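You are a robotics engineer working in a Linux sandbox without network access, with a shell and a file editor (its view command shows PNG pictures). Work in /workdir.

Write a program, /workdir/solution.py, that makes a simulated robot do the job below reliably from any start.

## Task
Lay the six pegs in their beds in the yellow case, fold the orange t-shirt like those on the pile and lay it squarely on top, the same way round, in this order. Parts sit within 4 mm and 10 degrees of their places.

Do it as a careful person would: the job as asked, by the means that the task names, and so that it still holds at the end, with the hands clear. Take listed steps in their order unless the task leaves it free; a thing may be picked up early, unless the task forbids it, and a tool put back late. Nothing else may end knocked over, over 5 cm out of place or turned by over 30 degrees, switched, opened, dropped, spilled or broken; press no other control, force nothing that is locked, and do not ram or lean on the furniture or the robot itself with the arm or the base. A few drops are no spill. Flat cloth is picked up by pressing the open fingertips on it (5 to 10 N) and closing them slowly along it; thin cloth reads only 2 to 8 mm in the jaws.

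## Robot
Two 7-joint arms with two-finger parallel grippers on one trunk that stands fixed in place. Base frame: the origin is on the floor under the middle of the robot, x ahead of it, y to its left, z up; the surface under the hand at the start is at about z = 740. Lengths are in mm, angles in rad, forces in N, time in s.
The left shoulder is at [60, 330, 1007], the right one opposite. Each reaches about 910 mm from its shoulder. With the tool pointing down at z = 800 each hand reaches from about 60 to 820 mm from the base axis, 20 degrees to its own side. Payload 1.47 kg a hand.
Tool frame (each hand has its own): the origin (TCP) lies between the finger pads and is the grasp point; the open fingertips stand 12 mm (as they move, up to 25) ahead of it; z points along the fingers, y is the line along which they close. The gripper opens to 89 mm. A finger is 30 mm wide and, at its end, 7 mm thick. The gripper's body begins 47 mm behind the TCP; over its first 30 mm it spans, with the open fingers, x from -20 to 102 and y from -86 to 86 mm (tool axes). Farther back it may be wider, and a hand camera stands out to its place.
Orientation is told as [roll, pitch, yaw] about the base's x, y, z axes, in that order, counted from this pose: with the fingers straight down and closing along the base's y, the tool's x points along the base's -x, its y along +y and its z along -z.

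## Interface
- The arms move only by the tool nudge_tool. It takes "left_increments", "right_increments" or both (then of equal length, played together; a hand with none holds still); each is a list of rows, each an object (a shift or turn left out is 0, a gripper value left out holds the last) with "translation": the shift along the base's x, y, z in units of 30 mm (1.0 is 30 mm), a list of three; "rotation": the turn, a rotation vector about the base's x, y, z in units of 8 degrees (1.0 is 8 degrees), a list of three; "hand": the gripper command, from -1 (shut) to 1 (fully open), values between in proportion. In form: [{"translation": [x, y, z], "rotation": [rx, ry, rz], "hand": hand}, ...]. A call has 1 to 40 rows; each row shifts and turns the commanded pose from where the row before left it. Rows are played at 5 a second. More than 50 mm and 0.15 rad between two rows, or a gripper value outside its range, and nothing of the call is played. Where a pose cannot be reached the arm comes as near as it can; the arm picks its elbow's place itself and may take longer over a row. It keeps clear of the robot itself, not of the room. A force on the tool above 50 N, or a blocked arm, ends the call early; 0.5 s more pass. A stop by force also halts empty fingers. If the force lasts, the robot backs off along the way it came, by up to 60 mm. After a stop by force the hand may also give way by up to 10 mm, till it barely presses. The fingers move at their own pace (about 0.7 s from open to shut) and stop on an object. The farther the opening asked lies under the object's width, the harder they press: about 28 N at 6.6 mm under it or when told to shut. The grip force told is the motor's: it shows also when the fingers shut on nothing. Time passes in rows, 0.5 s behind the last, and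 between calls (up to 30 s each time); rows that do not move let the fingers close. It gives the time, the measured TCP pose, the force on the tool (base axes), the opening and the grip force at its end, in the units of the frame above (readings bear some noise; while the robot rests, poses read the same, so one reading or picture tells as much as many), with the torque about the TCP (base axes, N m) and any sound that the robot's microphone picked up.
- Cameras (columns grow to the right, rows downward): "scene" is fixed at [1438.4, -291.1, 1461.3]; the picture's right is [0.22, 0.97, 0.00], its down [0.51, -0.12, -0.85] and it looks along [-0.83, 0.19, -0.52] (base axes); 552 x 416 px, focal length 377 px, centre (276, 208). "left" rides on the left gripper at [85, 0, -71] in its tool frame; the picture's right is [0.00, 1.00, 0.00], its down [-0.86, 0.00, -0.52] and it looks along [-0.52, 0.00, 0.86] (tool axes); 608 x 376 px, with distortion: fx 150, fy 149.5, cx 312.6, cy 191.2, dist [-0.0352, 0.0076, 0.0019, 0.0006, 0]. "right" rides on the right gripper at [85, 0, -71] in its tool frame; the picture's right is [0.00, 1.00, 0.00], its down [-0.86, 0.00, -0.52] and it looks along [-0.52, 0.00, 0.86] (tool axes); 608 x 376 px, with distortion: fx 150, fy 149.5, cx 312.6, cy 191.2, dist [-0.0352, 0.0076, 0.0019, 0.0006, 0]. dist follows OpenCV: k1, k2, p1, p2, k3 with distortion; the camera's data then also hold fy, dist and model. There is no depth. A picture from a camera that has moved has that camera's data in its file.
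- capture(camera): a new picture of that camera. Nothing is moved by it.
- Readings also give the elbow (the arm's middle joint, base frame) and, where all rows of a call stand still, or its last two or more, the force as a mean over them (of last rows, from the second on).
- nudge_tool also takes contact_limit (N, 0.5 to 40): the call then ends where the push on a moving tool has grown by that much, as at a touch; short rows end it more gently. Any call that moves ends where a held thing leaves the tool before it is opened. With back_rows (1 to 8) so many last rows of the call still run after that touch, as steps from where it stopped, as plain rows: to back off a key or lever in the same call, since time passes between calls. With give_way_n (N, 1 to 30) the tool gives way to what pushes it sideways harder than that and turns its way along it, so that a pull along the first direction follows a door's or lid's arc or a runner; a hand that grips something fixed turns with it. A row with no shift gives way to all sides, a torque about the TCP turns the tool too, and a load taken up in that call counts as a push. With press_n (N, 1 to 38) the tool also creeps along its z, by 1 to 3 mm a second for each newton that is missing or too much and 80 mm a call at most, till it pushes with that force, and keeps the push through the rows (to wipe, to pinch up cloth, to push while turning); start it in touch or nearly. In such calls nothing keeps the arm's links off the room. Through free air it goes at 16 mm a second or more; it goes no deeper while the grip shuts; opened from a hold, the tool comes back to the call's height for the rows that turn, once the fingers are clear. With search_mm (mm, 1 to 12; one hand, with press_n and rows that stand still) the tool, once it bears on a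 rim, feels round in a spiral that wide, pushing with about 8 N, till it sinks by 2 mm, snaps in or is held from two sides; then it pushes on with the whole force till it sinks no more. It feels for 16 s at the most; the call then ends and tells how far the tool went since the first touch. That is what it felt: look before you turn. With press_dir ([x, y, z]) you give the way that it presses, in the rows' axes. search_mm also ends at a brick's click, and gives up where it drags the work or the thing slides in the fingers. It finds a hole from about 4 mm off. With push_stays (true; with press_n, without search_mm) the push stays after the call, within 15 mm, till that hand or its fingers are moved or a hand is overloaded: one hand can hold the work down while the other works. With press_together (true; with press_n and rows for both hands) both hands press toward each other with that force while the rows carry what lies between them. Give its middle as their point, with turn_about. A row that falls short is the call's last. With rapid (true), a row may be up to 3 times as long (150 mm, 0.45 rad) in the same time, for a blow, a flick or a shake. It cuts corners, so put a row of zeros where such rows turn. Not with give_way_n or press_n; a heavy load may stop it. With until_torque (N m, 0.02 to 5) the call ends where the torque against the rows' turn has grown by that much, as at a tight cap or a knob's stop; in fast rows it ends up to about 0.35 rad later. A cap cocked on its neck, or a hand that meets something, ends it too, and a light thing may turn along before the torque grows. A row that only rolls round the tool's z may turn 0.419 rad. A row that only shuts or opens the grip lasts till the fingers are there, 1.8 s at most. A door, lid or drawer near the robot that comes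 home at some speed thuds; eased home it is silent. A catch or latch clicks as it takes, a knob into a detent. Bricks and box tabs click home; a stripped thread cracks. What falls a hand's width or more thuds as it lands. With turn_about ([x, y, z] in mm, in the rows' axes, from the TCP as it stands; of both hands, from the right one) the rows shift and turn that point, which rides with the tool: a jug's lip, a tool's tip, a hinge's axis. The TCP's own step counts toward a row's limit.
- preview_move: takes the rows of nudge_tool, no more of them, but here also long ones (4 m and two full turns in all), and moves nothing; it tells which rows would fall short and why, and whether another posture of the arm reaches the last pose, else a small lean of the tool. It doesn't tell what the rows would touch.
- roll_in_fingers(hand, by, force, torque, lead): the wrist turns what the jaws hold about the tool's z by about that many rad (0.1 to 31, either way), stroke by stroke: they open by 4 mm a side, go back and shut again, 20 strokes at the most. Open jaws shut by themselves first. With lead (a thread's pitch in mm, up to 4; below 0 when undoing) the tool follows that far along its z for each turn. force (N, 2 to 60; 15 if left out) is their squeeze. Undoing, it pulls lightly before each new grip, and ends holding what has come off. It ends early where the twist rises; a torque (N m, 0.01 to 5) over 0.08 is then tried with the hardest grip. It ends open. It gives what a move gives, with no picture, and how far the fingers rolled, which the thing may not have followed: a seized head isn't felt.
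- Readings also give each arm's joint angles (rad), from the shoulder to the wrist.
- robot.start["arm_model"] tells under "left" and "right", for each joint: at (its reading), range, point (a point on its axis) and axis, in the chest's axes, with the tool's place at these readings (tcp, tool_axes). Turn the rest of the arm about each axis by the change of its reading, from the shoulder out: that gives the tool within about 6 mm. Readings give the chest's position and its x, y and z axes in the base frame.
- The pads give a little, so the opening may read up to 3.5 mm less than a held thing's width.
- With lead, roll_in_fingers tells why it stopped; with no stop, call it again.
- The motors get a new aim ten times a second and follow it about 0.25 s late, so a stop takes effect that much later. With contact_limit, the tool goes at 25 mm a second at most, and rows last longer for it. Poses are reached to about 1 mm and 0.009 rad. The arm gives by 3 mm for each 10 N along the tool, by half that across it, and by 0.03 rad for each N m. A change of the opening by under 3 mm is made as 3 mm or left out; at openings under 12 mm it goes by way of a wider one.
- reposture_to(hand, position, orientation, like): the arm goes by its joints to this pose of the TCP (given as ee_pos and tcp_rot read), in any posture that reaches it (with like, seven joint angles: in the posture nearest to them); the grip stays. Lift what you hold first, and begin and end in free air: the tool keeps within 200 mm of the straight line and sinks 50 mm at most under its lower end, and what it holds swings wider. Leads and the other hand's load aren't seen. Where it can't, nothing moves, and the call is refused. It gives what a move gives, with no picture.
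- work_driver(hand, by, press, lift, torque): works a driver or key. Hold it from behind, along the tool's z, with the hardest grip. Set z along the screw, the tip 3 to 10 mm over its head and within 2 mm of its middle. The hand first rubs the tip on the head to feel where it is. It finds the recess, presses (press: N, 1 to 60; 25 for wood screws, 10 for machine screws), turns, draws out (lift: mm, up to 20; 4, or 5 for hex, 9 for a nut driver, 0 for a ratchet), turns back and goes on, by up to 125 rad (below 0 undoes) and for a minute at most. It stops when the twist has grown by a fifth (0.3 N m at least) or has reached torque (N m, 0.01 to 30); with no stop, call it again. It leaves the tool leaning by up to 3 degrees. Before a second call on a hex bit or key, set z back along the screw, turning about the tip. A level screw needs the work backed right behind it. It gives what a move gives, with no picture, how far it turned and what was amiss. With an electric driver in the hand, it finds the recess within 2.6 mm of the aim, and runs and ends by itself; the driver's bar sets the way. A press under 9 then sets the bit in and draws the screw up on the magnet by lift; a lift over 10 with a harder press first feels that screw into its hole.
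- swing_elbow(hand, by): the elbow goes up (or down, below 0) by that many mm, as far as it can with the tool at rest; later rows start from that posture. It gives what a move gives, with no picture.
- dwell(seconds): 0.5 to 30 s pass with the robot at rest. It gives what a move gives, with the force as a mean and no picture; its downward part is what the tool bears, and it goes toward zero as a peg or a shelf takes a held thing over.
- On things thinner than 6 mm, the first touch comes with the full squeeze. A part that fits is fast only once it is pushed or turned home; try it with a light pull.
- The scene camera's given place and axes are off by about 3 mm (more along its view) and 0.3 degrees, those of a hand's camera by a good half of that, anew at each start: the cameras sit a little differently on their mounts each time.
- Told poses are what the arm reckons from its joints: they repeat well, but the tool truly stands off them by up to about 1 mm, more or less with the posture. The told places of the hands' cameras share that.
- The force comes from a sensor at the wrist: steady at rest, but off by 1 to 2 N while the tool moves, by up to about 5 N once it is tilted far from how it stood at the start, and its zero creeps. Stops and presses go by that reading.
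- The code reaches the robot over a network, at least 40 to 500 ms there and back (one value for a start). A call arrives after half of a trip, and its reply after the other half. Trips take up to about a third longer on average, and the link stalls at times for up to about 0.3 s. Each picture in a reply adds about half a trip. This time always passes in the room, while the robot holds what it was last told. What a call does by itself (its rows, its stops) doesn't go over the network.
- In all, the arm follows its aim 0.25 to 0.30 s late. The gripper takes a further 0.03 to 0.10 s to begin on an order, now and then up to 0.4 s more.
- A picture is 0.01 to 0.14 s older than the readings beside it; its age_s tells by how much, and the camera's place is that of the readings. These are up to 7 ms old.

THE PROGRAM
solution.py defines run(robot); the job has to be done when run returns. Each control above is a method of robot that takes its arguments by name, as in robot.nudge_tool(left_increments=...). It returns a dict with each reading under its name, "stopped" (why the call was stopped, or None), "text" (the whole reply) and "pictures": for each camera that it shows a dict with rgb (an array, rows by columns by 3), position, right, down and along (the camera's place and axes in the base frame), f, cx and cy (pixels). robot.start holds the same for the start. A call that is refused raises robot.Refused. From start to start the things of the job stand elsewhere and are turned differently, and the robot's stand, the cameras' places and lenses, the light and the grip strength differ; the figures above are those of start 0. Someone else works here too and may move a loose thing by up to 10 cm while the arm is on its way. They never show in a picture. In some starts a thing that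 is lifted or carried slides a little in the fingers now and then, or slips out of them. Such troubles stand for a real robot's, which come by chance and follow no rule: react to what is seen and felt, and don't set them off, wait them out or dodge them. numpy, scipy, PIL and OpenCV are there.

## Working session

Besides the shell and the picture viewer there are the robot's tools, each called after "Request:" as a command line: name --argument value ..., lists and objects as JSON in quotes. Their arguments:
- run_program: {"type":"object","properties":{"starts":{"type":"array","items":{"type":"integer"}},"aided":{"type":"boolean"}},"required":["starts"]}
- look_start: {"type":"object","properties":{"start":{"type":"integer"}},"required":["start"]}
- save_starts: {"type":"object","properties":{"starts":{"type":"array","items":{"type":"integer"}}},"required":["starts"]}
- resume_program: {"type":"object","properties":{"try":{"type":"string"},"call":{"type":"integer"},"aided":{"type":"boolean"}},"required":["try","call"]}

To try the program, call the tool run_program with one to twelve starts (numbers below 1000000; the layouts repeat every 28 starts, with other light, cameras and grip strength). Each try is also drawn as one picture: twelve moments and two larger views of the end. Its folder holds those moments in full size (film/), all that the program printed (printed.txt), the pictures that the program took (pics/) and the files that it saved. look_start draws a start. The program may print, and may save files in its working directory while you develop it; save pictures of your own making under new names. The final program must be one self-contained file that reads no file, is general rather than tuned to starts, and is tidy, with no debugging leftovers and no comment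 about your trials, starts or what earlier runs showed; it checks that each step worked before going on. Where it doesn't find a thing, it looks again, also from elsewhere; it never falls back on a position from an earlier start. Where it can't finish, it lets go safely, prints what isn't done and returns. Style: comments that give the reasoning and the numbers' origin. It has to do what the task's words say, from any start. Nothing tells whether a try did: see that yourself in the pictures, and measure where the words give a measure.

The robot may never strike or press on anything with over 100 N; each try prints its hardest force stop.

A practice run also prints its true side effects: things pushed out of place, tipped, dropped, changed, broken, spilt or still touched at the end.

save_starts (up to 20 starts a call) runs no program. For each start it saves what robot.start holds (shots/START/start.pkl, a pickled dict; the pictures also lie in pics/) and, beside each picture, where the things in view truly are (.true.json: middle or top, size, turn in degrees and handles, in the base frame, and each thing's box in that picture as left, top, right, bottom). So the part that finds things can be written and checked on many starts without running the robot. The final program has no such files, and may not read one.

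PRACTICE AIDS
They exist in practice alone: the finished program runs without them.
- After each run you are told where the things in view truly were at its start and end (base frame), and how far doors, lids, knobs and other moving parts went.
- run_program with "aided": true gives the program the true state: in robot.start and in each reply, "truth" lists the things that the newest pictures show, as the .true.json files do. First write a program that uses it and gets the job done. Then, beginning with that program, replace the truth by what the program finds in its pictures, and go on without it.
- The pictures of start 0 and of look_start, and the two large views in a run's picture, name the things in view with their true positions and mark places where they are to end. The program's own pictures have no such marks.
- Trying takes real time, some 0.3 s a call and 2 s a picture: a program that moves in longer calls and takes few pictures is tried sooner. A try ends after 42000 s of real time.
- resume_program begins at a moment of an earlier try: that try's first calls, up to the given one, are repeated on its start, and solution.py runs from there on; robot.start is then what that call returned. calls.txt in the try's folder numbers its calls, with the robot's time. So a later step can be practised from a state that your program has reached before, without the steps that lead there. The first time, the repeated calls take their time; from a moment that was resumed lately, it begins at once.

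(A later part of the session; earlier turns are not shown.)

View /workdir/tmp/a.png

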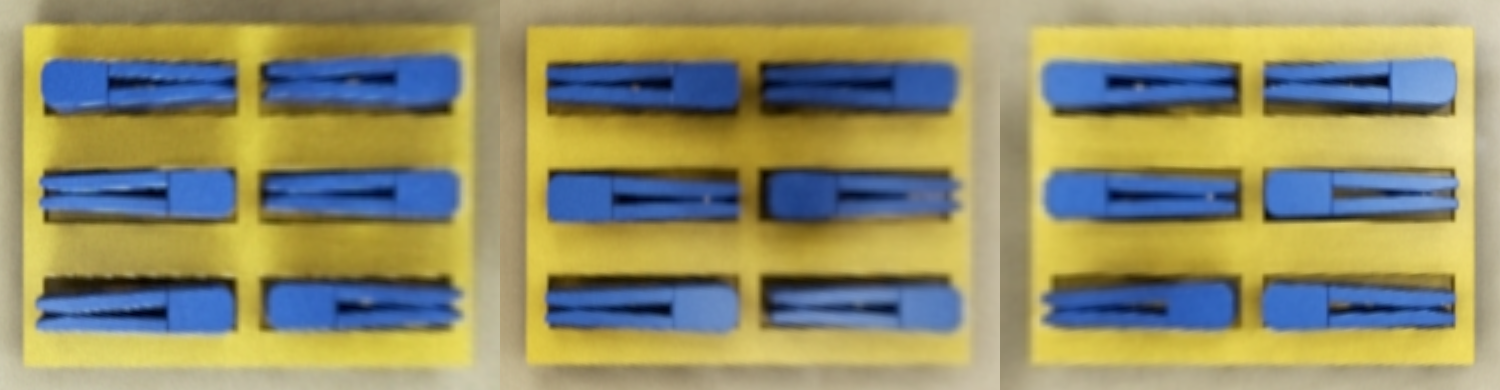

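```bash
cd /workdir; cat dev/ed.py; cat dev/final.sh; wc -l dev/src/*.py; cat dev/src/40_site.py dev/src/60_fold.py dev/src/70_job.py
```

```text
def sub(p,a,b,new):
    p='/workdir/dev/src/'+p; s=open(p).read(); i=s.index(a); j=s.index(b,i) if b else len(s)
    open(p,'w').write(s[:i]+new+s[j:])
def rep(p,a,b):
    p='/workdir/dev/src/'+p; s=open(p).read(); assert s.count(a)==1,(p,a,s.count(a)); open(p,'w').write(s.replace(a,b))
#!/bin/sh
cd /workdir; python3 - <<'PY'
import glob
open('solution.py','w').write('\n\n\n'.join(open(f).read().strip('\n') for f in sorted(glob.glob('dev/src/*.py')))+'\n')
PY
python3 -m py_compile solution.py
  210 dev/src/10_rig.py
  208 dev/src/20_see.py
  263 dev/src/30_pegs.py
  243 dev/src/40_site.py
  284 dev/src/50_spread.py
   67 dev/src/60_fold.py
  159 dev/src/70_job.py
 1434 total
# ---------------------------------------------------------------- the folding place

# Sizes along x and along y, as measured in rectified pictures.
BASKET_SIZE, BASKET_RIM = (242, 320), TABLE + 90
BOARD_SIZE, BOARD_TOP = (250, 220), TABLE + 6
PILE_SIZE, PILE_TOP = (182, 164), TABLE + 47


def look_from(rig, hand, place, axes, opening=OPEN):
    """A picture with the hand's camera at this place."""
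    rig.go(hand, place - axes @ (CAMERA - vec(0, 0, TIP)), axes, opening)
    return rig.look(hand)


def look_over(rig, hand, spot, height=420):
    """A picture from above; with this lean the camera sees 30 degrees ahead and behind."""
    return look_from(rig, hand, vec(spot[:2], TABLE + height), tool(-180, (12, 0)))


def search(rig, hand, spot, locate, height=420):
    """Look for something from above a spot, then from other places."""
    for shift in ((0, 0), (-70, 90), (60, -70), (-50, -120), (40, 140)):
        try:
            return locate(look_over(rig, hand, spot[:2] + shift, height))
        except Setback as setback:
            missing = setback
    raise missing


def largest_patch(mask):
    """The largest connected part of a mask, with its holes filled."""
    outlines, _ = cv2.findContours(mask.astype(np.uint8), cv2.RETR_EXTERNAL, cv2.CHAIN_APPROX_NONE)
    patch = np.zeros(mask.shape, np.uint8)
    if outlines:
        cv2.drawContours(patch, [max(outlines, key=cv2.contourArea)], 0, 1, cv2.FILLED)
    return patch > 0


class Cloth:
    """The shirt as a picture from above shows it round a spot, taken to lie at the height z."""

    def __init__(self, picture, spot, z):
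        self.grid = Grid(spot[:2] - 350, spot[:2] + 350, 2)
        orange = self.grid.view(picture, picture.orangeness(), z)
        self.patch = largest_patch(orange > 0)
        self.points = self.grid.xy[self.patch]
        if 4 * len(self.points) < 90 ** 2:
            raise Setback('the shirt is not in view')
        self.middle = self.points.mean(axis=0)
        self.print = self.grid.xy[self.patch & (orange < -0.1)]
        # The print on the chest covers 2500 square mm; an eighth of it tells which side is up.
        self.face_up = 4 * len(self.print) > 300

    def match(self, outline):
        """The best pose for an outline, and what the two then share as a part of what either covers."""
        patch, middle = self.patch[::2, ::2].astype(np.float32), outline.mean(axis=0)
        stamp, fits = Grid((-300, -300), (301, 301), 4), []
        for yaw in range(-24, 25, 3):
            mask = stamp.draw(placed(outline - middle, vec(0, 0, yaw))).astype(np.float32)
            shared = cv2.filter2D(patch, -1, mask, borderType=cv2.BORDER_CONSTANT)
            cell = np.unravel_index(np.argmax(shared), shared.shape)
            fits.append((vec(placed([-middle], vec(self.grid.xy[::2, ::2][cell], yaw))[0], yaw),
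                         shared[cell] / (mask.sum() + patch.sum() - shared[cell])))
        return max(fits, key=lambda fit: fit[1])

    def corner(self, score):
        """Where to pinch the corner that scores highest: amid the cloth within 30 mm of it."""
        return self.points[np.linalg.norm(self.points - self.points[np.argmax(score)], axis=1) < 30].mean(axis=0)

    def corners(self, pose, *directions):
        return [self.corner(local(self.points, pose) @ direction) for direction in directions]

    def extent(self, pose, axis, low=-999, high=999):
        """From where to where the cloth reaches along one of a pose's axes, between two marks on the other."""
        points = local(self.points, pose)
        band = points[(points[:, 1 - axis] > low) & (points[:, 1 - axis] < high), axis]
        if not len(band):
            raise Setback('the shirt does not lie as it should')
        return np.percentile(band, [0.3, 99.7])

    def centred(self, pose, first, last):
        """The pose with its axis midway between the cloth's sides, as they run between two marks."""
        marks = np.arange(first, last, 10)
        slope, shift = np.polyfit(marks, [self.extent(pose, 1, v - 5, v + 5).mean() for v in marks], 1)
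        return vec(placed([(0, shift)], pose)[0], pose[2] + np.degrees(slope))

    def as_packet(self):
        """The middle and the size of the folded shirt."""
        pose = self.centred(vec(self.middle, 0), -50, 60)
        ends, sides = self.extent(pose, 0), self.extent(pose, 1)
        return vec(placed([(ends.mean(), sides.mean())], pose)[0], pose[2]), vec(np.ptp(ends), np.ptp(sides))


def locate_basket(picture, near):
    grid = Grid(near[:2] - [240, 280], near[:2] + [240, 280], 4)
    (_, pose), = find_boxes(grid, grid.view(picture, picture.whiteness(), BASKET_RIM), BASKET_SIZE, 14, 1,
                            range(-21, 22, 3), hollow=True)
    pose, _, share = fit_prism(picture, picture.whiteness(), box_edges(*BASKET_SIZE, 35), BASKET_RIM, BASKET_RIM,
                               pose, [9, 6, 4, 4])
    if share < 0.55:
        raise Setback('the basket is not in view')
    return pose


def locate_pile(picture):
    """The pose of the top shirt's outline; its collar is toward the robot."""
    grid = Grid((400, -850), (980, 250), 4)
    score = np.clip(picture.blueness() * 3, 0, 1)
    (contrast, pose), = find_boxes(grid, grid.view(picture, score, PILE_TOP - 5), PILE_SIZE, 20, 1, range(-30, 31, 3))
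    if contrast < 0.7:
        raise Setback('the pile is not in view')
    return fit_prism(picture, score, box_edges(*PILE_SIZE, 25), PILE_TOP - 14, PILE_TOP - 8, pose, [9, 6, 4, 4])[0]


def locate_board(picture, near):
    """The board lies 6 mm nearer than the shirt on top of it; its edges, redder than the table, tell more exactly."""
    try:
        top = locate_pile(picture)
    except Setback:
        top, _ = Cloth(picture, near, PILE_TOP + 12).as_packet()
    below = top - [6, 0, 0]
    covered = grown((picture.orangeness() > 0) | (picture.redness() < -0.1), 3)
    pose, _, share = fit_prism(picture, np.where(covered, np.nan, 4 * picture.redness()), box_edges(*BOARD_SIZE, 8),
                               TABLE, BOARD_TOP, below, [14, 14, 9, 4, 4])
    # The shirts hide the far edge, and a shadow can pass for the near one.
    return vec(np.clip(pose[0], below[0] - 4, below[0] + 4), pose[1:]) if share > 0.4 else below


def shove_basket(rig, basket, axis, by):
    """Push the basket along x by its near wall or along y by its left one. Both open fingers keep it square."""
    way = np.sign(by) * np.eye(2)[axis]
    # At the height of the fingers the wall stands 10 mm inside the rim's edge; they are 30 mm wide.
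    touch = placed([(vec(BASKET_SIZE) / 2 - 5) * [axis - 1, axis]], basket)[0] - 15 * way
    start, z = touch - 22 * way, BASKET_RIM - 40
    rig.hover('right', vec(start, TABLE + 200), tool(-180 + 90 * axis))
    rig.go('right', vec(start, BASKET_RIM + 10), opening=OPEN)
    if rig.go('right', vec(start, z), step=5, contact_limit=5):
        rig.move({'right': [(vec(touch + far * way, z), None, None) for far in (0, abs(by), abs(by) - 10)]}, step=12)
    rig.go('right', vec(rig.tip('right')[:2], TABLE + 200))


def push_board(rig, board, goal):
    """Push the board's edge along y with the right hand's fingertips on the table; gives where it should be then.

    Both open fingers square the board, and stand as near to the robot as they
    can and still straddle its middle. They must not lean much toward the pile,
    though. Where they would have to, the shut fingers push at the middle and
    lean along the edge, till the board is within easy reach.
    """
    side = 1 if board[1] > goal[1] else -1
    # The fingers come down this far off; on the right the table ends soon after the board.
    gap = 14 + 4 * side + 0.8 * abs(board[2] - goal[2])

    def beside(pose, gap):
        """The tips are 24 mm wide; open, they stand 12.5 mm behind their place when shut."""
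        return vec(placed([(ahead, side * (BOARD_SIZE[1] / 2 + 12 + gap))], pose)[0], TABLE - 12.5 * opening / OPEN)

    def waypoint(tip, above):
        leant = [tool(goal[2] - 180 + 90 * side, angle * vec(toward)) for angle in range(30)]
        axes = next((a for a in leant if reaches('right', tip, a)), leant[-1])
        return tip + (lowest_corner(axes, opening) + above) * UP, axes, opening

    ahead, toward, opening = -22, (0, side), OPEN
    if side > 0 and board[1] > -230 and not reaches('right', beside(board, gap), tool(-90, (0, 5))):
        ahead, toward, opening, goal = 3, (1, 0), 0, vec(board[0], max(goal[1], -250), board[2])
    start, end = beside(board, gap), beside(goal, 0)
    rig.hover('right', *waypoint(start, 200)[:2])
    rig.move({'right': [waypoint(start, above) for above in (70, 18, 5)]})
    # The press lasts for one call only. Easing in and out keeps the top shirt from sliding.
    count = int(np.clip(norm(end - start) / 12, 6, 31))
    shares = vec(np.zeros(8), (1 - np.cos(np.linspace(0, np.pi, count + 1))) / 2)
    rig.move({'right': [waypoint(start + share * (end - start), 5) for share in shares]},
             press_n=4, press_dir=[0, 0, -1])
    rise(rig, ['right'])
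    return vec(board[0], goal[1:])


class Site:
    """Where the shirt is folded: between the basket and the case, with the hem near the robot."""

    def __init__(self, rig, case):
        self.case = case
        self.board = search(rig, 'right', vec(640, -480), locate_pile)
        self.board_home = self.find_board(rig)
        self.basket = self.board - [275, 0, 0]
        self.basket_home = self.find_basket(rig)
        # The sleeves reach 200 mm to each side, and the diagonal 250 to the right.
        case_edge = placed(box(*CASE_SIZE), case)[:, 1].min()
        self.y = min(case_edge - 200, self.board[1] + BOARD_SIZE[1] / 2 + 265)
        # The board has to pass behind the folded shirt, which is 195 mm long.
        self.hem = self.board[0] - BOARD_SIZE[0] / 2 - 238
        self.basket_aside = vec(self.basket[0], min(self.basket[1], self.y - 228 - BASKET_SIZE[1] / 2))

    def spot(self, x, y=0):
        return vec(self.hem + x, self.y + y)

    def is_free(self, points):
        """Whether a hand can come down at these places: on the bare table, or well inside the basket."""
        on_table = within(points, vec(self.spot(190, -15), 0), (480, 480))
        on_table &= ~within(points, self.basket, BASKET_SIZE, 30) & ~within(points, self.case, CASE_SIZE, 25)
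        return on_table | within(points, self.basket, BASKET_SIZE, -55)

    def clear_yaw(self, spot, yaw):
        """This yaw for a hand at the spot, unless its body would come down on the basket's rim.

        The body is 122 by 172 mm, and only opposite the camera is it slim.
        """
        beyond = np.abs(local([spot], self.basket)[0]) - vec(BASKET_SIZE) / 2
        body = placed(box_edges(122, 172, 0)[:, :2] + [41, 0], vec(spot, yaw + 180))
        if beyond.max() < 0 or not within(body, self.basket, BASKET_SIZE, 8).any():
            return yaw
        return self.basket[2] - (180, 90)[np.argmax(beyond)]

    def board_is_home(self):
        return norm(self.board[:2] - self.board_home[:2]) < 25

    def find_basket(self, rig):
        self.basket = search(rig, 'right', self.basket, lambda picture: locate_basket(picture, self.basket))
        return self.basket

    def find_board(self, rig):
        self.board = search(rig, 'right', self.board, lambda picture: locate_board(picture, self.board), 370)
        return self.board

    def move_basket(self, rig, goal):
        for _ in range(4):
            way = goal[:2] - self.find_basket(rig)[:2]
            axis = int(np.argmax(np.abs(way) - [8, 0]))
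            if abs(way[axis]) < 20 - 8 * axis:
                return
            shove_basket(rig, self.basket, axis, way[axis])
            self.basket = self.basket + way[axis] * np.eye(3)[axis]
        raise Setback('the basket does not go to its place')

    def move_board(self, rig, goal):
        for _ in range(5):
            board = self.find_board(rig)
            if abs(goal[1] - board[1]) < 15 and abs(goal[2] - board[2]) < 9:
                return
            self.board = push_board(rig, board, goal)
        raise Setback("the pile's board does not go to its place")


# ---------------------------------------------------------------- folding

HALF_WIDTH = 90     # to the creases; rounded over them, the strip is as wide as the pile
FOLDED = vec(195, 176)   # a shirt of the pile, over its bulging sides
GATHER = 18         # a pinch gathers half of its opening: that much more cloth ends in the fingers


def turn_over(rig, moves, arch):
    """Carry pinched edges over in an arc. A move is (start, end, yaw, first lean, last lean)."""
    if pinch(rig, {hand: (start, tool(yaw, first)) for hand, (start, _, yaw, first, _) in moves.items()}):
        rig.move({hand: [(vec(start + (end - start) * (1 - np.cos(np.pi * t)) / 2,
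                              TABLE + arch * norm(end - start) / 2 * np.sin(np.pi * t) + 4 + 13 * t),
                          tool(yaw, first + t * (last - first)), None) for t in np.arange(1, 9) / 8]
                  for hand, (start, end, yaw, first, last) in moves.items()}, 28)
        let_go(rig, {hand: 18 * (end - start) / norm(end - start) for hand, (start, end, *_) in moves.items()}, 26)


def fold_side(rig, site, cloth, pose, side):
    """Fold one side over the back: the hand of that side takes the sleeve, the other the hem's corner."""
    far, near = ('left', 'right')[::side]
    out, yaw = side * heading(pose[2] + 90)[:2], pose[2] - 180
    hem = cloth.extent(pose, 0, side * 100 - 20, side * 100 + 20)[0]
    moves = {}
    # The fingers end leaning back toward the crease, which lays the edge down flat.
    for hand, v, inset, first, last in ((near, hem + 20, 10, 0, 28), (far, 272, 14, -10, 38)):
        other_edge, edge = side * cloth.extent(pose, 1, v - 17, v + 22)[::side]
        crease = HALF_WIDTH if side > 0 else np.clip(2 * HALF_WIDTH + other_edge, 78, 104)
        start, end = placed([(v, side * (edge - inset)), (v, side * (2 * crease + GATHER - edge + inset))], pose)
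        moves[hand] = start, end, yaw, first * out, last * out
    # The near hand crosses the shirt low, under the other arm.
    far_x, near_x = moves[far][0][0], moves[near][0][0]
    rig.hover(far, vec(moves[far][0], TABLE + 190), tool(yaw, moves[far][3]), 45)
    rig.hover(near, vec(near_x, site.y - side * 140, TABLE + 190), tool(yaw), 0)
    rig.move({near: [(vec(near_x, site.y - side * 110, TABLE + 60), None, 36),
                     (vec(moves[near][0], TABLE + 45), None, None)]})
    turn_over(rig, moves, 0.8)
    rig.move({far: [(rig.tip(far) + 50 * UP, tool(yaw), None),
                    (vec(far_x, site.y + side * 160, TABLE + 190), None, None)],
              near: [(vec(near_x, site.y - side * 40, TABLE + 85), None, None),
                     (vec(near_x, site.y - side * 160, TABLE + 190), tool(-180), None)]})
    cloth = view_shirt(rig, site)
    if side * cloth.extent(pose, 1)[::side][1] > HALF_WIDTH + 32:
        raise Setback('a side of the shirt is not folded in')
    return cloth


def fold_in_half(rig, site, cloth, pose):
    """Carry the shoulders over, to 22 mm beyond the hem: the bend takes up that much of the length."""
    pose = cloth.centred(pose, 30, 330)
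    (hem, collar), width = cloth.extent(pose, 0), np.ptp(cloth.extent(pose, 1))
    if collar - hem < 360 or not 160 < width < 205:
        raise Setback('the shirt is not folded to an even strip')
    ahead, left = heading(pose[2])[:2], heading(pose[2] + 90)[:2]
    moves = {}
    for hand, side in SIDE.items():
        u = side * 64
        v = cloth.extent(pose, 0, u - 12, u + 12)[1] - 20
        start, end = placed([(v, u), (hem - 22 + collar - v + GATHER, u)], pose)
        # The hands are only 128 mm apart, so their bodies lean away from each other.
        moves[hand] = start, end, pose[2] - 180 + 90 * side, -side * 18 * left, -side * 14 * left + 12 * ahead
    hover_over(rig, {hand: (start, tool(yaw, first)) for hand, (start, _, yaw, first, _) in moves.items()})
    turn_over(rig, moves, 0.85)
    cloth = view_shirt(rig, site, TABLE + 14)
    if not cloth.face_up or max(abs(cloth.as_packet()[1] - FOLDED)) > 32:
        raise Setback('the shirt is not folded in half')


# ---------------------------------------------------------------- onto the pile

ATTEMPTS = 12   # a shirt spread from a chance heap is face down only half of the time


def landing(length):
    """The hands' way over the pile: ahead of its middle, and above its top.

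    The collar is lowered in front of the pile and drawn onto its near edge,
    which brushes it flat. It stays there while the hands sink and go on. They
    end 30 mm short of the far edge, for the pinch lets out that much.
    """
    return (-160, length + 6), (-148, length - 26), (-72, length - 37), (-17, 115), (13, 75), (41, 35), (61, 15)


# The fingers open and comb out over the bend, just above the shirt's 20 mm, so as not to drag its top layer.
COMBING = (61, 16), (61, 18), (61, 20), (76, 23), (91, 24), (106, 26), (116, 58)


def lay_on_pile(rig, cloth, pile):
    """Hang the folded shirt by its bend, which also straightens it, and lay it down collar first."""
    pose, (length, _) = cloth.as_packet()

    def place(hand, frame, ahead):
        """The hands are only 122 mm apart, so their bodies lean away from each other."""
        side = SIDE[hand]
        return (placed([(ahead, 61 * side)], frame)[0],
                tool(frame[2] - 180 + 90 * side, -13 * side * heading(frame[2] + 90)[:2]))

    def ways(frame, floor, stations, opening=None):
        return {hand: [above_floor(hand, *place(hand, frame, ahead), floor + z, opening) for ahead, z in stations]
                for hand in SIDE}

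    take_hold(rig, {hand: place(hand, pose, cloth.extent(pose, 0, 61 * side - 15, 61 * side + 15)[1] - 14)
                    for hand, side in SIDE.items()}, 40)
    carry(rig, ways(pose, TABLE, [(length / 2 - 14, 22), (length / 2 - 34, 117), (length / 2 - 40, length + 27)]), 28)
    carry(rig, ways(pile, PILE_TOP, landing(length)), 20)
    rig.move(ways(pile, PILE_TOP, COMBING, 34))


def stack(rig, site):
    """Bring the pile behind the folded shirt, where both hands reach it, and lay the shirt on it; gives its pose."""
    site.move_basket(rig, site.basket_aside)
    site.find_board(rig)
    if not site.board_is_home():    # someone has moved it, and there it is to be put back
        site.board_home = site.board
    site.move_board(rig, vec(site.board[0], min(site.y + 60, -60), 0))
    stand_back(rig, site)
    pile = search(rig, 'left', site.board[:2] - [60, 0], locate_pile, 330)
    lay_on_pile(rig, view_shirt(rig, site, TABLE + 14), pile)
    return pile


def covering(picture, pile):
    """The shirt on the pile. If either has been moved, the pile shows beside it."""
    cloth = Cloth(picture, pile, PILE_TOP + 14)
    bare = (cloth.grid.view(picture, picture.blueness(), PILE_TOP) > 0.15) & ~grown(cloth.patch, 25)
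    if np.sum(bare & cloth.grid.draw(placed(box(340, 280), pile))) > 60:
        raise Setback('the shirt does not cover the pile')
    return cloth


def inspect_stack(rig, site, pile):
    """Hold the shirt on the pile to the measures of a neat fold, less 5 mm for the measurement."""
    stand_back(rig, site)
    picture = look_over(rig, 'left', pile[:2] - [20, 0], 360)
    stand_back(rig, site)
    cloth = covering(picture, pile)
    pose, size = cloth.as_packet()
    if max(abs(size - FOLDED)) > 20:
        raise Setback('the shirt is not folded to the size of the pile')
    for axis in (0, 1):
        marks = np.arange(10, size[1 - axis] - 10, 8) - size[1 - axis] / 2
        edges = np.median([cloth.extent(pose, axis, mark - 4, mark + 4) for mark in marks], axis=0)
        if max(abs(cloth.extent(pose, axis) - edges)) > 11:
            raise Setback('something sticks out of the folded shirt')
        if max(abs(cloth.extent(pile, axis) - FOLDED[axis] / 2 * vec(-1, 1))) > 20:
            raise Setback("the shirt does not lie along the pile's edges")
    # On a flat shirt the print begins 105 mm below the collar, so a tucked collar shows as less.
    motif = local(cloth.print, pose)
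    if not cloth.face_up or abs(motif[:, 1].mean()) > 18 or np.percentile(motif[:, 0], 1) + size[0] / 2 < 90:
        raise Setback('the collar does not show in the middle')


def take_off_board(rig, site, cloth):
    """Lift the shirt by a place well inside it; how high that lies is felt."""
    inner = cloth.grid.xy[~grown(~cloth.patch, 35)]
    spot = min(inner, key=lambda place: norm(place - shoulder('right')[:2]), default=cloth.middle)
    rig.hover('right', vec(spot, TABLE + 190), tool(-180))
    rig.go('right', vec(spot, PILE_TOP + 50), tool(-180), 36)
    rig.touch_down('right', TABLE)
    pinch(rig, {'right': (spot, tool(-180))}, floor=rig.tip('right')[2] - 6)
    put_down(rig, site)


def clear_site(rig, site):
    """Before another attempt: the shirt goes back on the table, and the board to its place."""
    put_down(rig, site)
    if not site.board_is_home():
        for _ in range(3):
            cloth = view_shirt(rig, site, PILE_TOP)
            if cloth.points[:, 0].max() < site.board[0] - BOARD_SIZE[0] / 2:
                return site.move_board(rig, site.board_home)
            take_off_board(rig, site, cloth)
        raise Setback('the shirt does not come off the pile')


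def fold_and_stack(rig, site):
    """After a setback the shirt is spread out anew; what is laid on the pile for the third time stays there."""
    laid = 0
    for attempt in range(ATTEMPTS):
        try:
            clear_site(rig, site)
            site.move_basket(rig, site.basket_aside)
            cloth, pose = spread(rig, site, attempt)
            for side in (1, -1):
                cloth = fold_side(rig, site, cloth, pose, side)
            fold_in_half(rig, site, cloth, pose)
            pile = stack(rig, site)
            laid += 1
            return inspect_stack(rig, site, pile)
        except Setback as setback:
            if laid == 3 or attempt == ATTEMPTS - 1:
                raise
            print('Trying again:', setback)


# ---------------------------------------------------------------- the job

def run(robot):
    rig = Rig(robot)
    undone = ['laying the pegs in the case', 'folding the shirt neatly onto the pile', 'putting things back']
    try:
        # The left arm works at the case, so the right one waits in front of its own shoulder.
        rig.move({'left': [(vec(500, 270, 1050), tool(-270), None)],
                  'right': [(vec(480, -330, 1080), tool(-180), None)]})
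        case = lay_pegs(rig, vec(520, 220, 0))
        undone.pop(0)
        rig.go('left', vec(450, 280, 1050), tool(-180))
        site = Site(rig, case)
        try:
            fold_and_stack(rig, site)
            site.move_board(rig, site.board_home)
            covering(rig.look('right'), site.board)
            undone.pop(0)
        except Setback as setback:
            print('Giving up:', setback)
            put_down(rig, site)
            site.move_board(rig, site.board_home)
        site.move_basket(rig, site.basket_home)
        stand_back(rig, site)
        # The shirt was swung about beside the case, so the pegs are looked over once more.
        lay_pegs(rig, case)
        stand_back(rig, site)
        undone.pop()
    except Setback as setback:
        print('Giving up:', setback)
        rise(rig)
    print('Not done: ' + '; '.join(undone) if undone else 'Done.')
```

```bash
cd /workdir; cat dev/src/10_rig.py dev/src/50_spread.py
```

```text
"""Lay six pegs in their case, then fold the T-shirt and lay it on the pile.

The left hand sets the pegs by its own camera. Both hands then spread the shirt
face down between the basket and the case, fold in its sides and fold it in
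half. The basket is pushed aside for that and the pile's board is brought into
the reach of both hands; at the end both go back to their places.

Lengths are in mm, angles in degrees, and places in the robot's base frame.
A hand's place is always that of its shut fingertips.
"""
import cv2
import numpy as np
from scipy import ndimage
from scipy.spatial.transform import Rotation

TABLE = 740.0
SIDE = {'left': 1, 'right': -1}
OTHER = {'left': 'right', 'right': 'left'}
OPEN = 89.0
TIP = 25.0      # the shut fingertips stand this far ahead of the TCP
UP = np.array([0.0, 0.0, 1.0])
CAMERA = np.array([85.0, 0.0, -71.0])   # a hand's camera in the tool's frame


class Setback(Exception):
    """A step did not work; the text says how."""


def vec(*parts):
    return np.hstack(parts).astype(float)


def norm(v):
    return float(np.linalg.norm(v))


def heading(angle):
    """Level unit vector at this angle from the base's x."""
    return vec(np.cos(np.radians(angle)), np.sin(np.radians(angle)), 0)


def bearing(v):
    return float(np.degrees(np.arctan2(v[1], v[0])))


def nearest_turn(angle, to, period=360):
    """The angle that is the same as this one and lies nearest to another."""
    return to + (angle - to + period / 2) % period - period / 2


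# ---------------------------------------------------------------- moving

def tool(yaw, lean=(0, 0)):
    """Axes of a tool that is turned by yaw and then leant.

    The lean is a level vector: it tells where the fingers point, and its
    length by how many degrees. The camera is on the left at yaw -90, ahead at
    -180 and on the right at -270; the wrist's stops lie around 0 and -360.
    """
    swing = Rotation.from_rotvec(np.radians([lean[1], -lean[0], 0]))
    twist = Rotation.from_euler('z', yaw, degrees=True)
    return (swing * twist).as_matrix() @ np.diag([-1.0, 1.0, -1.0])


def yaw_and_lean(axes, near=-180):
    """The inverse of tool(), as one vector."""
    z = axes[:, 2]
    lean = z[:2] * np.degrees(np.arctan2(norm(z[:2]), -z[2])) / max(norm(z[:2]), 1e-9)
    return vec(nearest_turn(bearing((tool(-180, lean).T @ axes)[[0, 1], 0] * [1, -1]) - 180, near), lean)


def lowest_corner(axes, opening):
    """A leant hand touches with one finger's corner, so much below the middle of its tips."""
    return abs(axes[2, 0]) * 15 + abs(axes[2, 1]) * (opening / 2 + 7)


def shoulder(hand):
    return vec(60, 330 * SIDE[hand], 1007)


def reaches(hand, tip, axes):
    """Whether the arm gets there, with 12 mm to spare.

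    From the arm's model: the last joint's bend lies 272 mm behind the tips,
    the wrist's centre 76 mm beside that, and it gets 640 mm from the shoulder.
    With the bend within 215 mm of the shoulder, the arm would meet the trunk.
    """
    z = axes[:, 2]
    bend = tip - 272 * z - shoulder(hand)
    beside = bend - z * (bend @ z)
    return norm(bend) > 227 and norm(bend - 76 * beside / norm(beside)) < 628


def within_reach(hand, tip, axes, most=80):
    """These axes, leant away from the shoulder or toward it as far as the reach demands."""
    far = norm(tip - 272 * axes[:, 2] - shoulder(hand)) > 400
    hinge = np.cross(-UP if far else UP, heading(bearing(tip - shoulder(hand))))
    for angle in np.radians(np.arange(most)):
        leant = Rotation.from_rotvec(hinge * angle).as_matrix() @ axes
        if reaches(hand, tip, leant):
            break
    return leant


def leg(hand, start, tip, axes, count):
    """Poses (tip, yaw, lean) in even steps from a start; None keeps what was.

    As it is the yaw and the lean that change evenly, no turn passes the wrist's stop.
    """
    tip = start[:3] if tip is None else tip
    if axes is None:
        return np.linspace(start, vec(tip, start[3:]), count + 1)
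    poses = np.linspace(start, vec(tip, yaw_and_lean(within_reach(hand, tip, axes))), count + 1)
    for row, pose in enumerate(poses[:-1]):
        pose[3:] = yaw_and_lean(within_reach(hand, pose[:3], tool(pose[3], pose[4:]), 1 + 3 * row), pose[3])
    return poses


class Rig:
    """The robot, with its last readings."""

    def __init__(self, robot):
        self.robot = robot
        self.state = robot.start
        self.mount = {hand: np.zeros(3) for hand in SIDE}

    def axes(self, hand):
        turn = Rotation.from_euler('xyz', self.state[hand + '_tcp_rot'])
        return turn.as_matrix() @ tool(0)

    def tip(self, hand):
        return vec(self.state[hand + '_ee_pos']) + TIP * self.axes(hand)[:, 2]

    def attitude(self, hand):
        """Yaw and lean; the last joint tells on which side of the wrist's stop the hand is."""
        return yaw_and_lean(self.axes(hand), SIDE[hand] * np.degrees(self.state[hand + '_joint angles'][6]) - 180)

    def opening(self, hand):
        return self.state[hand + '_grip_width']

    def look(self, camera):
        data = self.robot.capture(camera=camera)['pictures'][camera]
        return Picture(data, self.opening(camera), self.mount[camera]) if camera in SIDE else Picture(data)

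    def play(self, rows, **options):
        """Play rows for one hand or both; False if the call was stopped."""
        for first in range(0, len(next(iter(rows.values()))), 40):
            try:
                self.state = self.robot.nudge_tool(
                    **{hand + '_increments': r[first:first + 40] for hand, r in rows.items()}, **options)
            except self.robot.Refused as refusal:
                raise Setback(f'a move was refused: {refusal}') from None
            if self.state['stopped']:
                return False
        return True

    def move(self, ways, step=40, **options):
        """Move hands together along waypoints (tip, axes, opening); None keeps what was."""
        starts = {hand: vec(self.tip(hand), self.attitude(hand)) for hand in ways}
        rows = {hand: [] for hand in ways}
        for stage in zip(*ways.values()):
            count, excess = 1, 1
            for _ in range(5):
                count = int(np.ceil(count * max(excess, 1) - 1e-6))
                legs = [leg(hand, starts[hand], tip, axes, count) for hand, (tip, axes, _) in zip(ways, stage)]
                # A row may turn by 8.6 degrees; yaw and lean add up at the worst.
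                excess = max(max(norm(d[:3]) / step, (abs(d[3]) + norm(d[4:])) / 8)
                             for poses in legs for d in np.diff(poses, axis=0))
                if excess < 1.001:
                    break
            for hand, poses, (_, _, opening) in zip(ways, legs, stage):
                starts[hand] = poses[-1]
                for a, b in zip(poses, poses[1:]):
                    was, will = tool(a[3], a[4:]), tool(b[3], b[4:])
                    shift = b[:3] - a[:3] - TIP * (will[:, 2] - was[:, 2])
                    turn = np.degrees(Rotation.from_matrix(will @ was.T).as_rotvec())
                    row = {'translation': (shift / 30).tolist(), 'rotation': (turn / 8).tolist()}
                    if opening is not None:
                        row['hand'] = 2 * opening / OPEN - 1
                    rows[hand].append(row)
        return self.play(rows, **options)

    def hover(self, hand, tip, axes, splay=20):
        """Go to a pose in free air with the elbow splayed outward, away from the other arm.

        Rows leave the elbow to drift. Here the first joint turns outward and the third
        back by as much; the pose itself decides the others, so rough angles do.
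        """
        axes = within_reach(hand, tip, axes)
        inward = -SIDE[hand] * bearing(tip - shoulder(hand))
        like = [inward - splay, 30, splay, 90, 0, 60, SIDE[hand] * (yaw_and_lean(axes)[0] + 180) + inward]
        try:
            self.state = self.robot.reposture_to(
                hand=hand, position=(tip - TIP * axes[:, 2]).tolist(), like=np.radians(like).tolist(),
                orientation=Rotation.from_matrix(axes @ tool(0).T).as_euler('xyz').tolist())
        except self.robot.Refused:
            self.go(hand, tip, axes)

    def go(self, hand, tip=None, axes=None, opening=None, **options):
        return self.move({hand: [(tip, axes, opening)]}, **options)

    def grip(self, hands, opening, **options):
        """Open or shut the fingers on the spot."""
        return self.play({hand: [{'hand': 2 * opening / OPEN - 1}] for hand in hands}, **options)

    def touch_down(self, hand, lowest):
        """Sink till the hand feels something; tells whether it did."""
        return not self.go(hand, vec(self.tip(hand)[:2], lowest), step=5, contact_limit=3)


# ---------------------------------------------------------------- handling cloth

def facing(hand, angle):
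    """Axes with the jaws shutting along x, leant toward the other hand, the camera outside."""
    return tool(-180 + 90 * SIDE[hand], (0, -SIDE[hand] * angle))


def holds_cloth(rig, hand):
    return 0.5 < rig.opening(hand) < 20


def carry(rig, ways, step=40):
    """Move hands that hold the shirt."""
    if not rig.move(ways, step) or not all(holds_cloth(rig, hand) for hand in ways):
        raise Setback('the shirt slipped out of the fingers')


def rise(rig, hands=SIDE, height=TABLE + 190):
    """Go straight up; a call that ends as the fingers come free is taken up again."""
    for _ in range(3):
        low = [hand for hand in hands if rig.tip(hand)[2] < height - 10]
        if low:
            rig.move({hand: [(vec(rig.tip(hand)[:2], height), rig.axes(hand), None)] for hand in low})


def stand_back(rig, site, hands=SIDE):
    rise(rig, hands)
    for hand in hands:
        spot = vec(site.spot(130, 300 * SIDE[hand]), TABLE + 280)
        if norm(spot - rig.tip(hand)) > 10:
            rig.hover(hand, spot, tool(-180))


def view_shirt(rig, site, z=TABLE + 5):
    stand_back(rig, site)
    picture = look_over(rig, 'left', site.spot(185))
    stand_back(rig, site)
    return Cloth(picture, site.spot(200), z)


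def let_go(rig, aways, opening=28):
    """Open a little while rising, then draw the fingers away, so that no cloth comes along."""
    rig.move({hand: [(rig.tip(hand) + vec(vec(away) * share, up), rig.axes(hand), opening)
                     for share, up in ((0, 2), (0, 4), (0, 6), (1, 30), (1, 55))] for hand, away in aways.items()})


def hover_over(rig, places):
    for hand, (spot, axes) in places.items():
        rig.hover(hand, vec(spot, TABLE + 190), axes)


def above_floor(hand, spot, axes, height, opening):
    """A waypoint at which the fingers' lowest corner is at this height, however the hand has to lean."""
    axes = within_reach(hand, vec(spot, height), axes)
    return vec(spot, height + lowest_corner(axes, opening or 0)), axes, opening


def pinch(rig, places, opening=36, floor=TABLE):
    """Pinch up flat cloth; the places are a spot and axes for each hand. Tells whether all caught it."""
    empty = list(places)
    for press, heights in ((6, (60, 30, 6)), (9, (18, 18, 6))):
        ways = {hand: [above_floor(hand, *places[hand], floor + above, opening) for above in heights] for hand in empty}
        rig.move({hand: way[:2] for hand, way in ways.items()})
        rig.move({hand: way[2:] for hand, way in ways.items()}, 6, contact_limit=12)
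        rig.play({hand: [{'translation': [0, 0, 0]}] * 3 + [{'hand': -1}] for hand in empty}, press_n=press)
        empty = [hand for hand in places if not holds_cloth(rig, hand)]
        if not empty:
            return True
    let_go(rig, {hand: (0, 0) for hand in places})
    return False


def take_hold(rig, places, opening=36, floor=TABLE):
    hover_over(rig, places)
    if not pinch(rig, places, opening, floor):
        raise Setback('the fingers did not catch the cloth')


def put_down(rig, site):
    """Lay what the hands still hold across the near half of the site, and stand back."""
    holders = [hand for hand in SIDE if holds_cloth(rig, hand)]
    for hand in holders[:-1]:
        let_go(rig, {hand: (0, 25 * SIDE[hand])})
    stand_back(rig, site, [hand for hand in SIDE if hand not in holders[-1:]])
    for hand in holders[-1:]:
        rise(rig, [hand], TABLE + 400)
        rig.move({hand: [(vec(site.spot(80, SIDE[hand] * y), TABLE + z), facing(hand, 0), None)
                         for y, z in ((-60, 430), (0, 200), (150, 25))]})
        let_go(rig, {hand: (0, 20 * SIDE[hand])})
    stand_back(rig, site)


# ---------------------------------------------------------------- spreading the shirt

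def mirrored(half):
    return np.vstack([half, np.array(half)[::-1] * [1, -1]])


# The shirt's outlines (along x, along y) as rectified pictures show them after it was laid out by
# its hem, by its sleeves, and by a sleeve on the right and the hem's opposite corner on the left.
FLAT = mirrored([(0, 143), (223, 143), (222, 178), (312, 186), (353, 118), (388, 48), (370, 0)])
BY_SLEEVES = mirrored([(0, 143), (190, 143), (250, 205), (280, 205), (268, 0)])
BY_DIAGONAL = np.array([(20, 198), (38, 134), (15, -72), (20, -222), (-60, -214), (-164, -168), (-226, -94),
                        (-252, 106), (-172, 110), (-150, 82)])
HANGING = TABLE + 590   # the shirt hangs 450 mm at most, and a hand has to pass below it


def lift_by_tip(rig, site, cloth, toward):
    """Lift the shirt with the right hand by the corner that sticks out farthest, favouring one way."""
    out = cloth.points - cloth.middle
    # Farther than 740 mm from its shoulder the hand leans too much to catch a corner.
    free = site.is_free(cloth.points) & (np.linalg.norm(cloth.points - shoulder('right')[:2], axis=1) < 740)
    if not free.any():
        raise Setback('the shirt lies where no hand can take it')
    tip = cloth.corner(np.where(free, np.linalg.norm(out, axis=1) + out @ toward, -999))
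    # The camera's side of the hand is over the shirt, where no wall of the basket can be.
    axes = tool(site.clear_yaw(tip, np.clip(nearest_turn(bearing(cloth.middle - tip) - 180, -180), -300, -60)))
    take_hold(rig, {'right': (tip, axes)}, floor=TABLE + 4)
    carry(rig, {'right': [(vec(tip + share * (cloth.middle - tip), TABLE + height), axes, None)
                          for share, height in ((0.1, 50), (1, 200), (1, 530))]}, 30)


def find_lowest(rig, hand, top):
    """The lowest tip of the shirt that hangs from the top, carved out of three side views.

    Of two tips that hang about as low, it is the one nearer to this hand.
    """
    grid = Grid(top[:2] - 120, top[:2] + 120, 4)
    points = np.array([np.column_stack([grid.xy.reshape(-1, 2), np.full(grid.xy.size // 2, z)])
                       for z in np.arange(TABLE + 40, top[2] - 120, 4)])
    votes, level = np.zeros(points.shape[:2], int), top[2] - 400
    for number, (shift, distance) in enumerate(((0, 260), (150, 200), (-130, 200))):
        place = vec(top[0] + shift, top[1] + SIDE[hand] * distance, max(level, BASKET_RIM + 70))
        picture = look_from(rig, hand, place, facing(hand, 75))
        seen = picture.sample(picture.orangeness(), points)
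        votes += np.where(np.isnan(seen), 0, np.where(seen > 0, 1, -9))
        # One view tells no depth, so at first the shirt is taken to hang straight down.
        solid = votes > 1 if number else (votes > 0) & (np.abs(points[..., 1] - top[1]) < 6)
        parts, count = ndimage.label(solid.reshape(-1, *grid.shape))
        if not count:
            raise Setback('the hanging shirt is not in view')
        cloth = points[(parts == np.argmax(np.bincount(parts.ravel())[1:]) + 1).reshape(votes.shape)]
        level = cloth[:, 2].min()
    height = cloth[:, 2] - 0.3 * SIDE[hand] * cloth[:, 1]
    tip = cloth[height < height.min() + 8]
    return vec(tip[:, :2].mean(axis=0), tip[:, 2].min())


def take_lowest(rig, site, taker):
    """Take the lowest tip of the shirt that hangs from the other hand; gives the length between the hands."""
    holder, axes = OTHER[taker], facing(taker, 75)
    carry(rig, {holder: [(vec(site.spot(160), HANGING), facing(holder, 55), None)]})
    # The next tip may hang only 55 mm behind this one, so the fingers go deeper only after a miss.
    for past in (22, 35, 50):
        lowest = find_lowest(rig, taker, rig.tip(holder))
        tip = lowest + 8 * UP + past * axes[:, 2] * [1, 1, 0.3]
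        rig.move({taker: [(tip - 110 * axes[:, 2], axes, 70), (tip, None, None)]})
        rig.grip([taker], 0)
        if holds_cloth(rig, taker):
            return HANGING - lowest[2]
        rig.go(taker, tip - 110 * axes[:, 2], opening=70)
    raise Setback('the lowest tip was not caught')


def hold_apart(rig, site, apart, height, angle):
    carry(rig, {hand: [(vec(site.spot(160, SIDE[hand] * apart / 2), height), facing(hand, angle), None)]
                for hand in SIDE})


def lay(rig, middle, way, apart, drop):
    """Lay the shirt out by drawing it over the table along x while the hands sink.

    The hands end so far apart at this middle. They get there going away from
    the robot (way 1) or toward it, with a drop of cloth behind them.
    """
    start, top = middle - [way * (drop + 20), 0], TABLE + drop + 40
    stations = (start, top), (start, top - 30), ((start + middle) / 2, TABLE + drop / 2 + 12), (middle, TABLE + 16)
    axes = {hand: tool(nearest_turn(-90, rig.attitude(hand)[0], 180)) for hand in SIDE}
    carry(rig, {hand: [(vec(spot + [0, SIDE[hand] * apart / 2], z), axes[hand], None) for spot, z in stations]
                for hand in SIDE}, 35)
    let_go(rig, {hand: (22 * way, 0) for hand in SIDE})


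def lay_by_diagonal(rig, site, cloth, toward):
    """Hung from any corner, the shirt's lowest point is the opposite corner, over 400 mm below."""
    lift_by_tip(rig, site, cloth, toward)
    for turn, taker in enumerate(('left', 'right', 'left')):
        length = take_lowest(rig, site, taker)
        if length > 395 or turn == 2:
            break
        # The first hold was no corner. That hand lets go from beside the other, so the shirt does not fall far.
        holder = OTHER[taker]
        hold_apart(rig, site, 170, HANGING - 90, 55)
        rig.grip([holder], 70)
        rig.go(holder, vec(site.spot(160, SIDE[holder] * 300), HANGING - 170), facing(holder, 65))
    apart = min(length - 25, 400)
    hold_apart(rig, site, apart - 20, TABLE + 330, 10)
    lay(rig, site.spot(340, -12), 1, apart, 260)


def lift_by_corners(rig, site, corners, drop, apart):
    """Pinch two corners and lift them over the rest, so that nothing is dragged."""
    right, left = sorted(corners, key=lambda spot: spot[1])
    if not site.is_free(corners).all():
        raise Setback('a corner of the shirt lies where no hand can take it')
    line, here, half = bearing(left - right), (left + right) / 2, norm(left - right) / 2 - 5
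    # The jaws shut square to the line between the corners, and end shutting along x.
    yaw = nearest_turn(line, -170, 180)
    yaws, last = {'left': yaw, 'right': site.clear_yaw(right, yaw)}, yaw + 90 - line
    if yaws['right'] != yaw:
        yaws['left'], last = min(line - 180, -80), -90
    take_hold(rig, {'left': (left, tool(yaws['left'])), 'right': (right, tool(yaws['right']))})
    ways = {hand: [] for hand in SIDE}
    for share, height, turn in ((0.05, 30, 0), (0.6, 0.45 * drop, 0), (0.9, 0.85 * drop, 0.3), (1, drop + 40, 1)):
        aside = (half + turn * (apart / 2 - half)) * heading(line + turn * (90 - line))[:2]
        for hand, first in yaws.items():
            ways[hand].append((vec(here + share * (site.spot(230) - here) + SIDE[hand] * aside, TABLE + height),
                               tool(first + turn * (last - first)), None))
    carry(rig, ways)


def lay_by_sleeves(rig, site, sleeves):
    """The body then hangs square below the sleeves, with only the collar tipped over."""
    if norm(sleeves[0] - sleeves[1]) < 280:
        raise Setback('a sleeve is tucked in')
    lift_by_corners(rig, site, sleeves, 310, 365)
    lay(rig, site.spot(325), 1, 375, 305)


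def lay_by_hem(rig, site, corners):
    """The hem has to be just taut, so the hands part till it pulls and then give back 14 mm."""
    lift_by_corners(rig, site, corners, 385, 250)
    rig.go('left', rig.tip('right') + [0, 300, 0], step=5, contact_limit=3)
    lay(rig, site.spot(20), -1, norm(rig.tip('left') - rig.tip('right')) - 14, 375)


def find_shirt(rig, site):
    try:
        cloth = view_shirt(rig, site)
        if cloth.middle[1] > site.y - 228:
            return cloth
    except Setback:
        pass
    return search(rig, 'right', site.basket, lambda picture: Cloth(picture, site.basket, TABLE + 8))


def recognise(rig, site, least, *outlines):
    """The shirt, with the outline that fits it best, its pose and how well it fits."""
    cloth = view_shirt(rig, site)
    outline, pose, share = max(((outline, *cloth.match(outline)) for outline in outlines), key=lambda fit: fit[2])
    if share < least:
        raise Setback('the shirt has not come to lie as it should')
    return cloth, outline, pose, share


def spread(rig, site, attempt):
    """Lay the shirt flat and face down, with its hem near the robot; gives it and its pose.

    Each lift by two corners leaves an outline in which the next two can be
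    told: first a diagonal, then the sleeves, last the hem.
    """
    cloth = find_shirt(rig, site)
    # Each attempt favours another side. Two hands cannot swap left and right, so
    # a shirt that lies flat and face up is turned by starting at the left of its hem.
    toward = 0.5 * heading((-90, 90, 180, -45)[attempt % 4])[:2]
    lay_by_diagonal(rig, site, cloth, vec(-3, 2) if cloth.face_up and cloth.match(FLAT)[1] > 0.85 else toward)
    cloth, outline, pose, _ = recognise(rig, site, 0.68, BY_DIAGONAL, BY_DIAGONAL * [1, -1], BY_SLEEVES)
    if outline is not BY_SLEEVES:
        side = 1 if outline is BY_DIAGONAL else -1
        lay_by_sleeves(rig, site, cloth.corners(pose, (0.2, -side), (-1, 0.7 * side)))
    for lift in range(4):
        cloth, outline, pose, share = recognise(rig, site, 0.78, FLAT, BY_SLEEVES)
        if outline is FLAT and cloth.face_up:
            raise Setback('the shirt lies face up')
        hem = cloth.corners(pose, (-1, 1), (-1, -1))
        if norm(hem[0] - hem[1]) < 235:
            raise Setback('a corner of the hem is tucked in')
        if outline is FLAT and share > 0.9:
            return cloth, cloth.centred(pose, 20, 200)
        if lift < 3:
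            lay_by_hem(rig, site, hem)
    raise Setback('the shirt does not come to lie flat')
```

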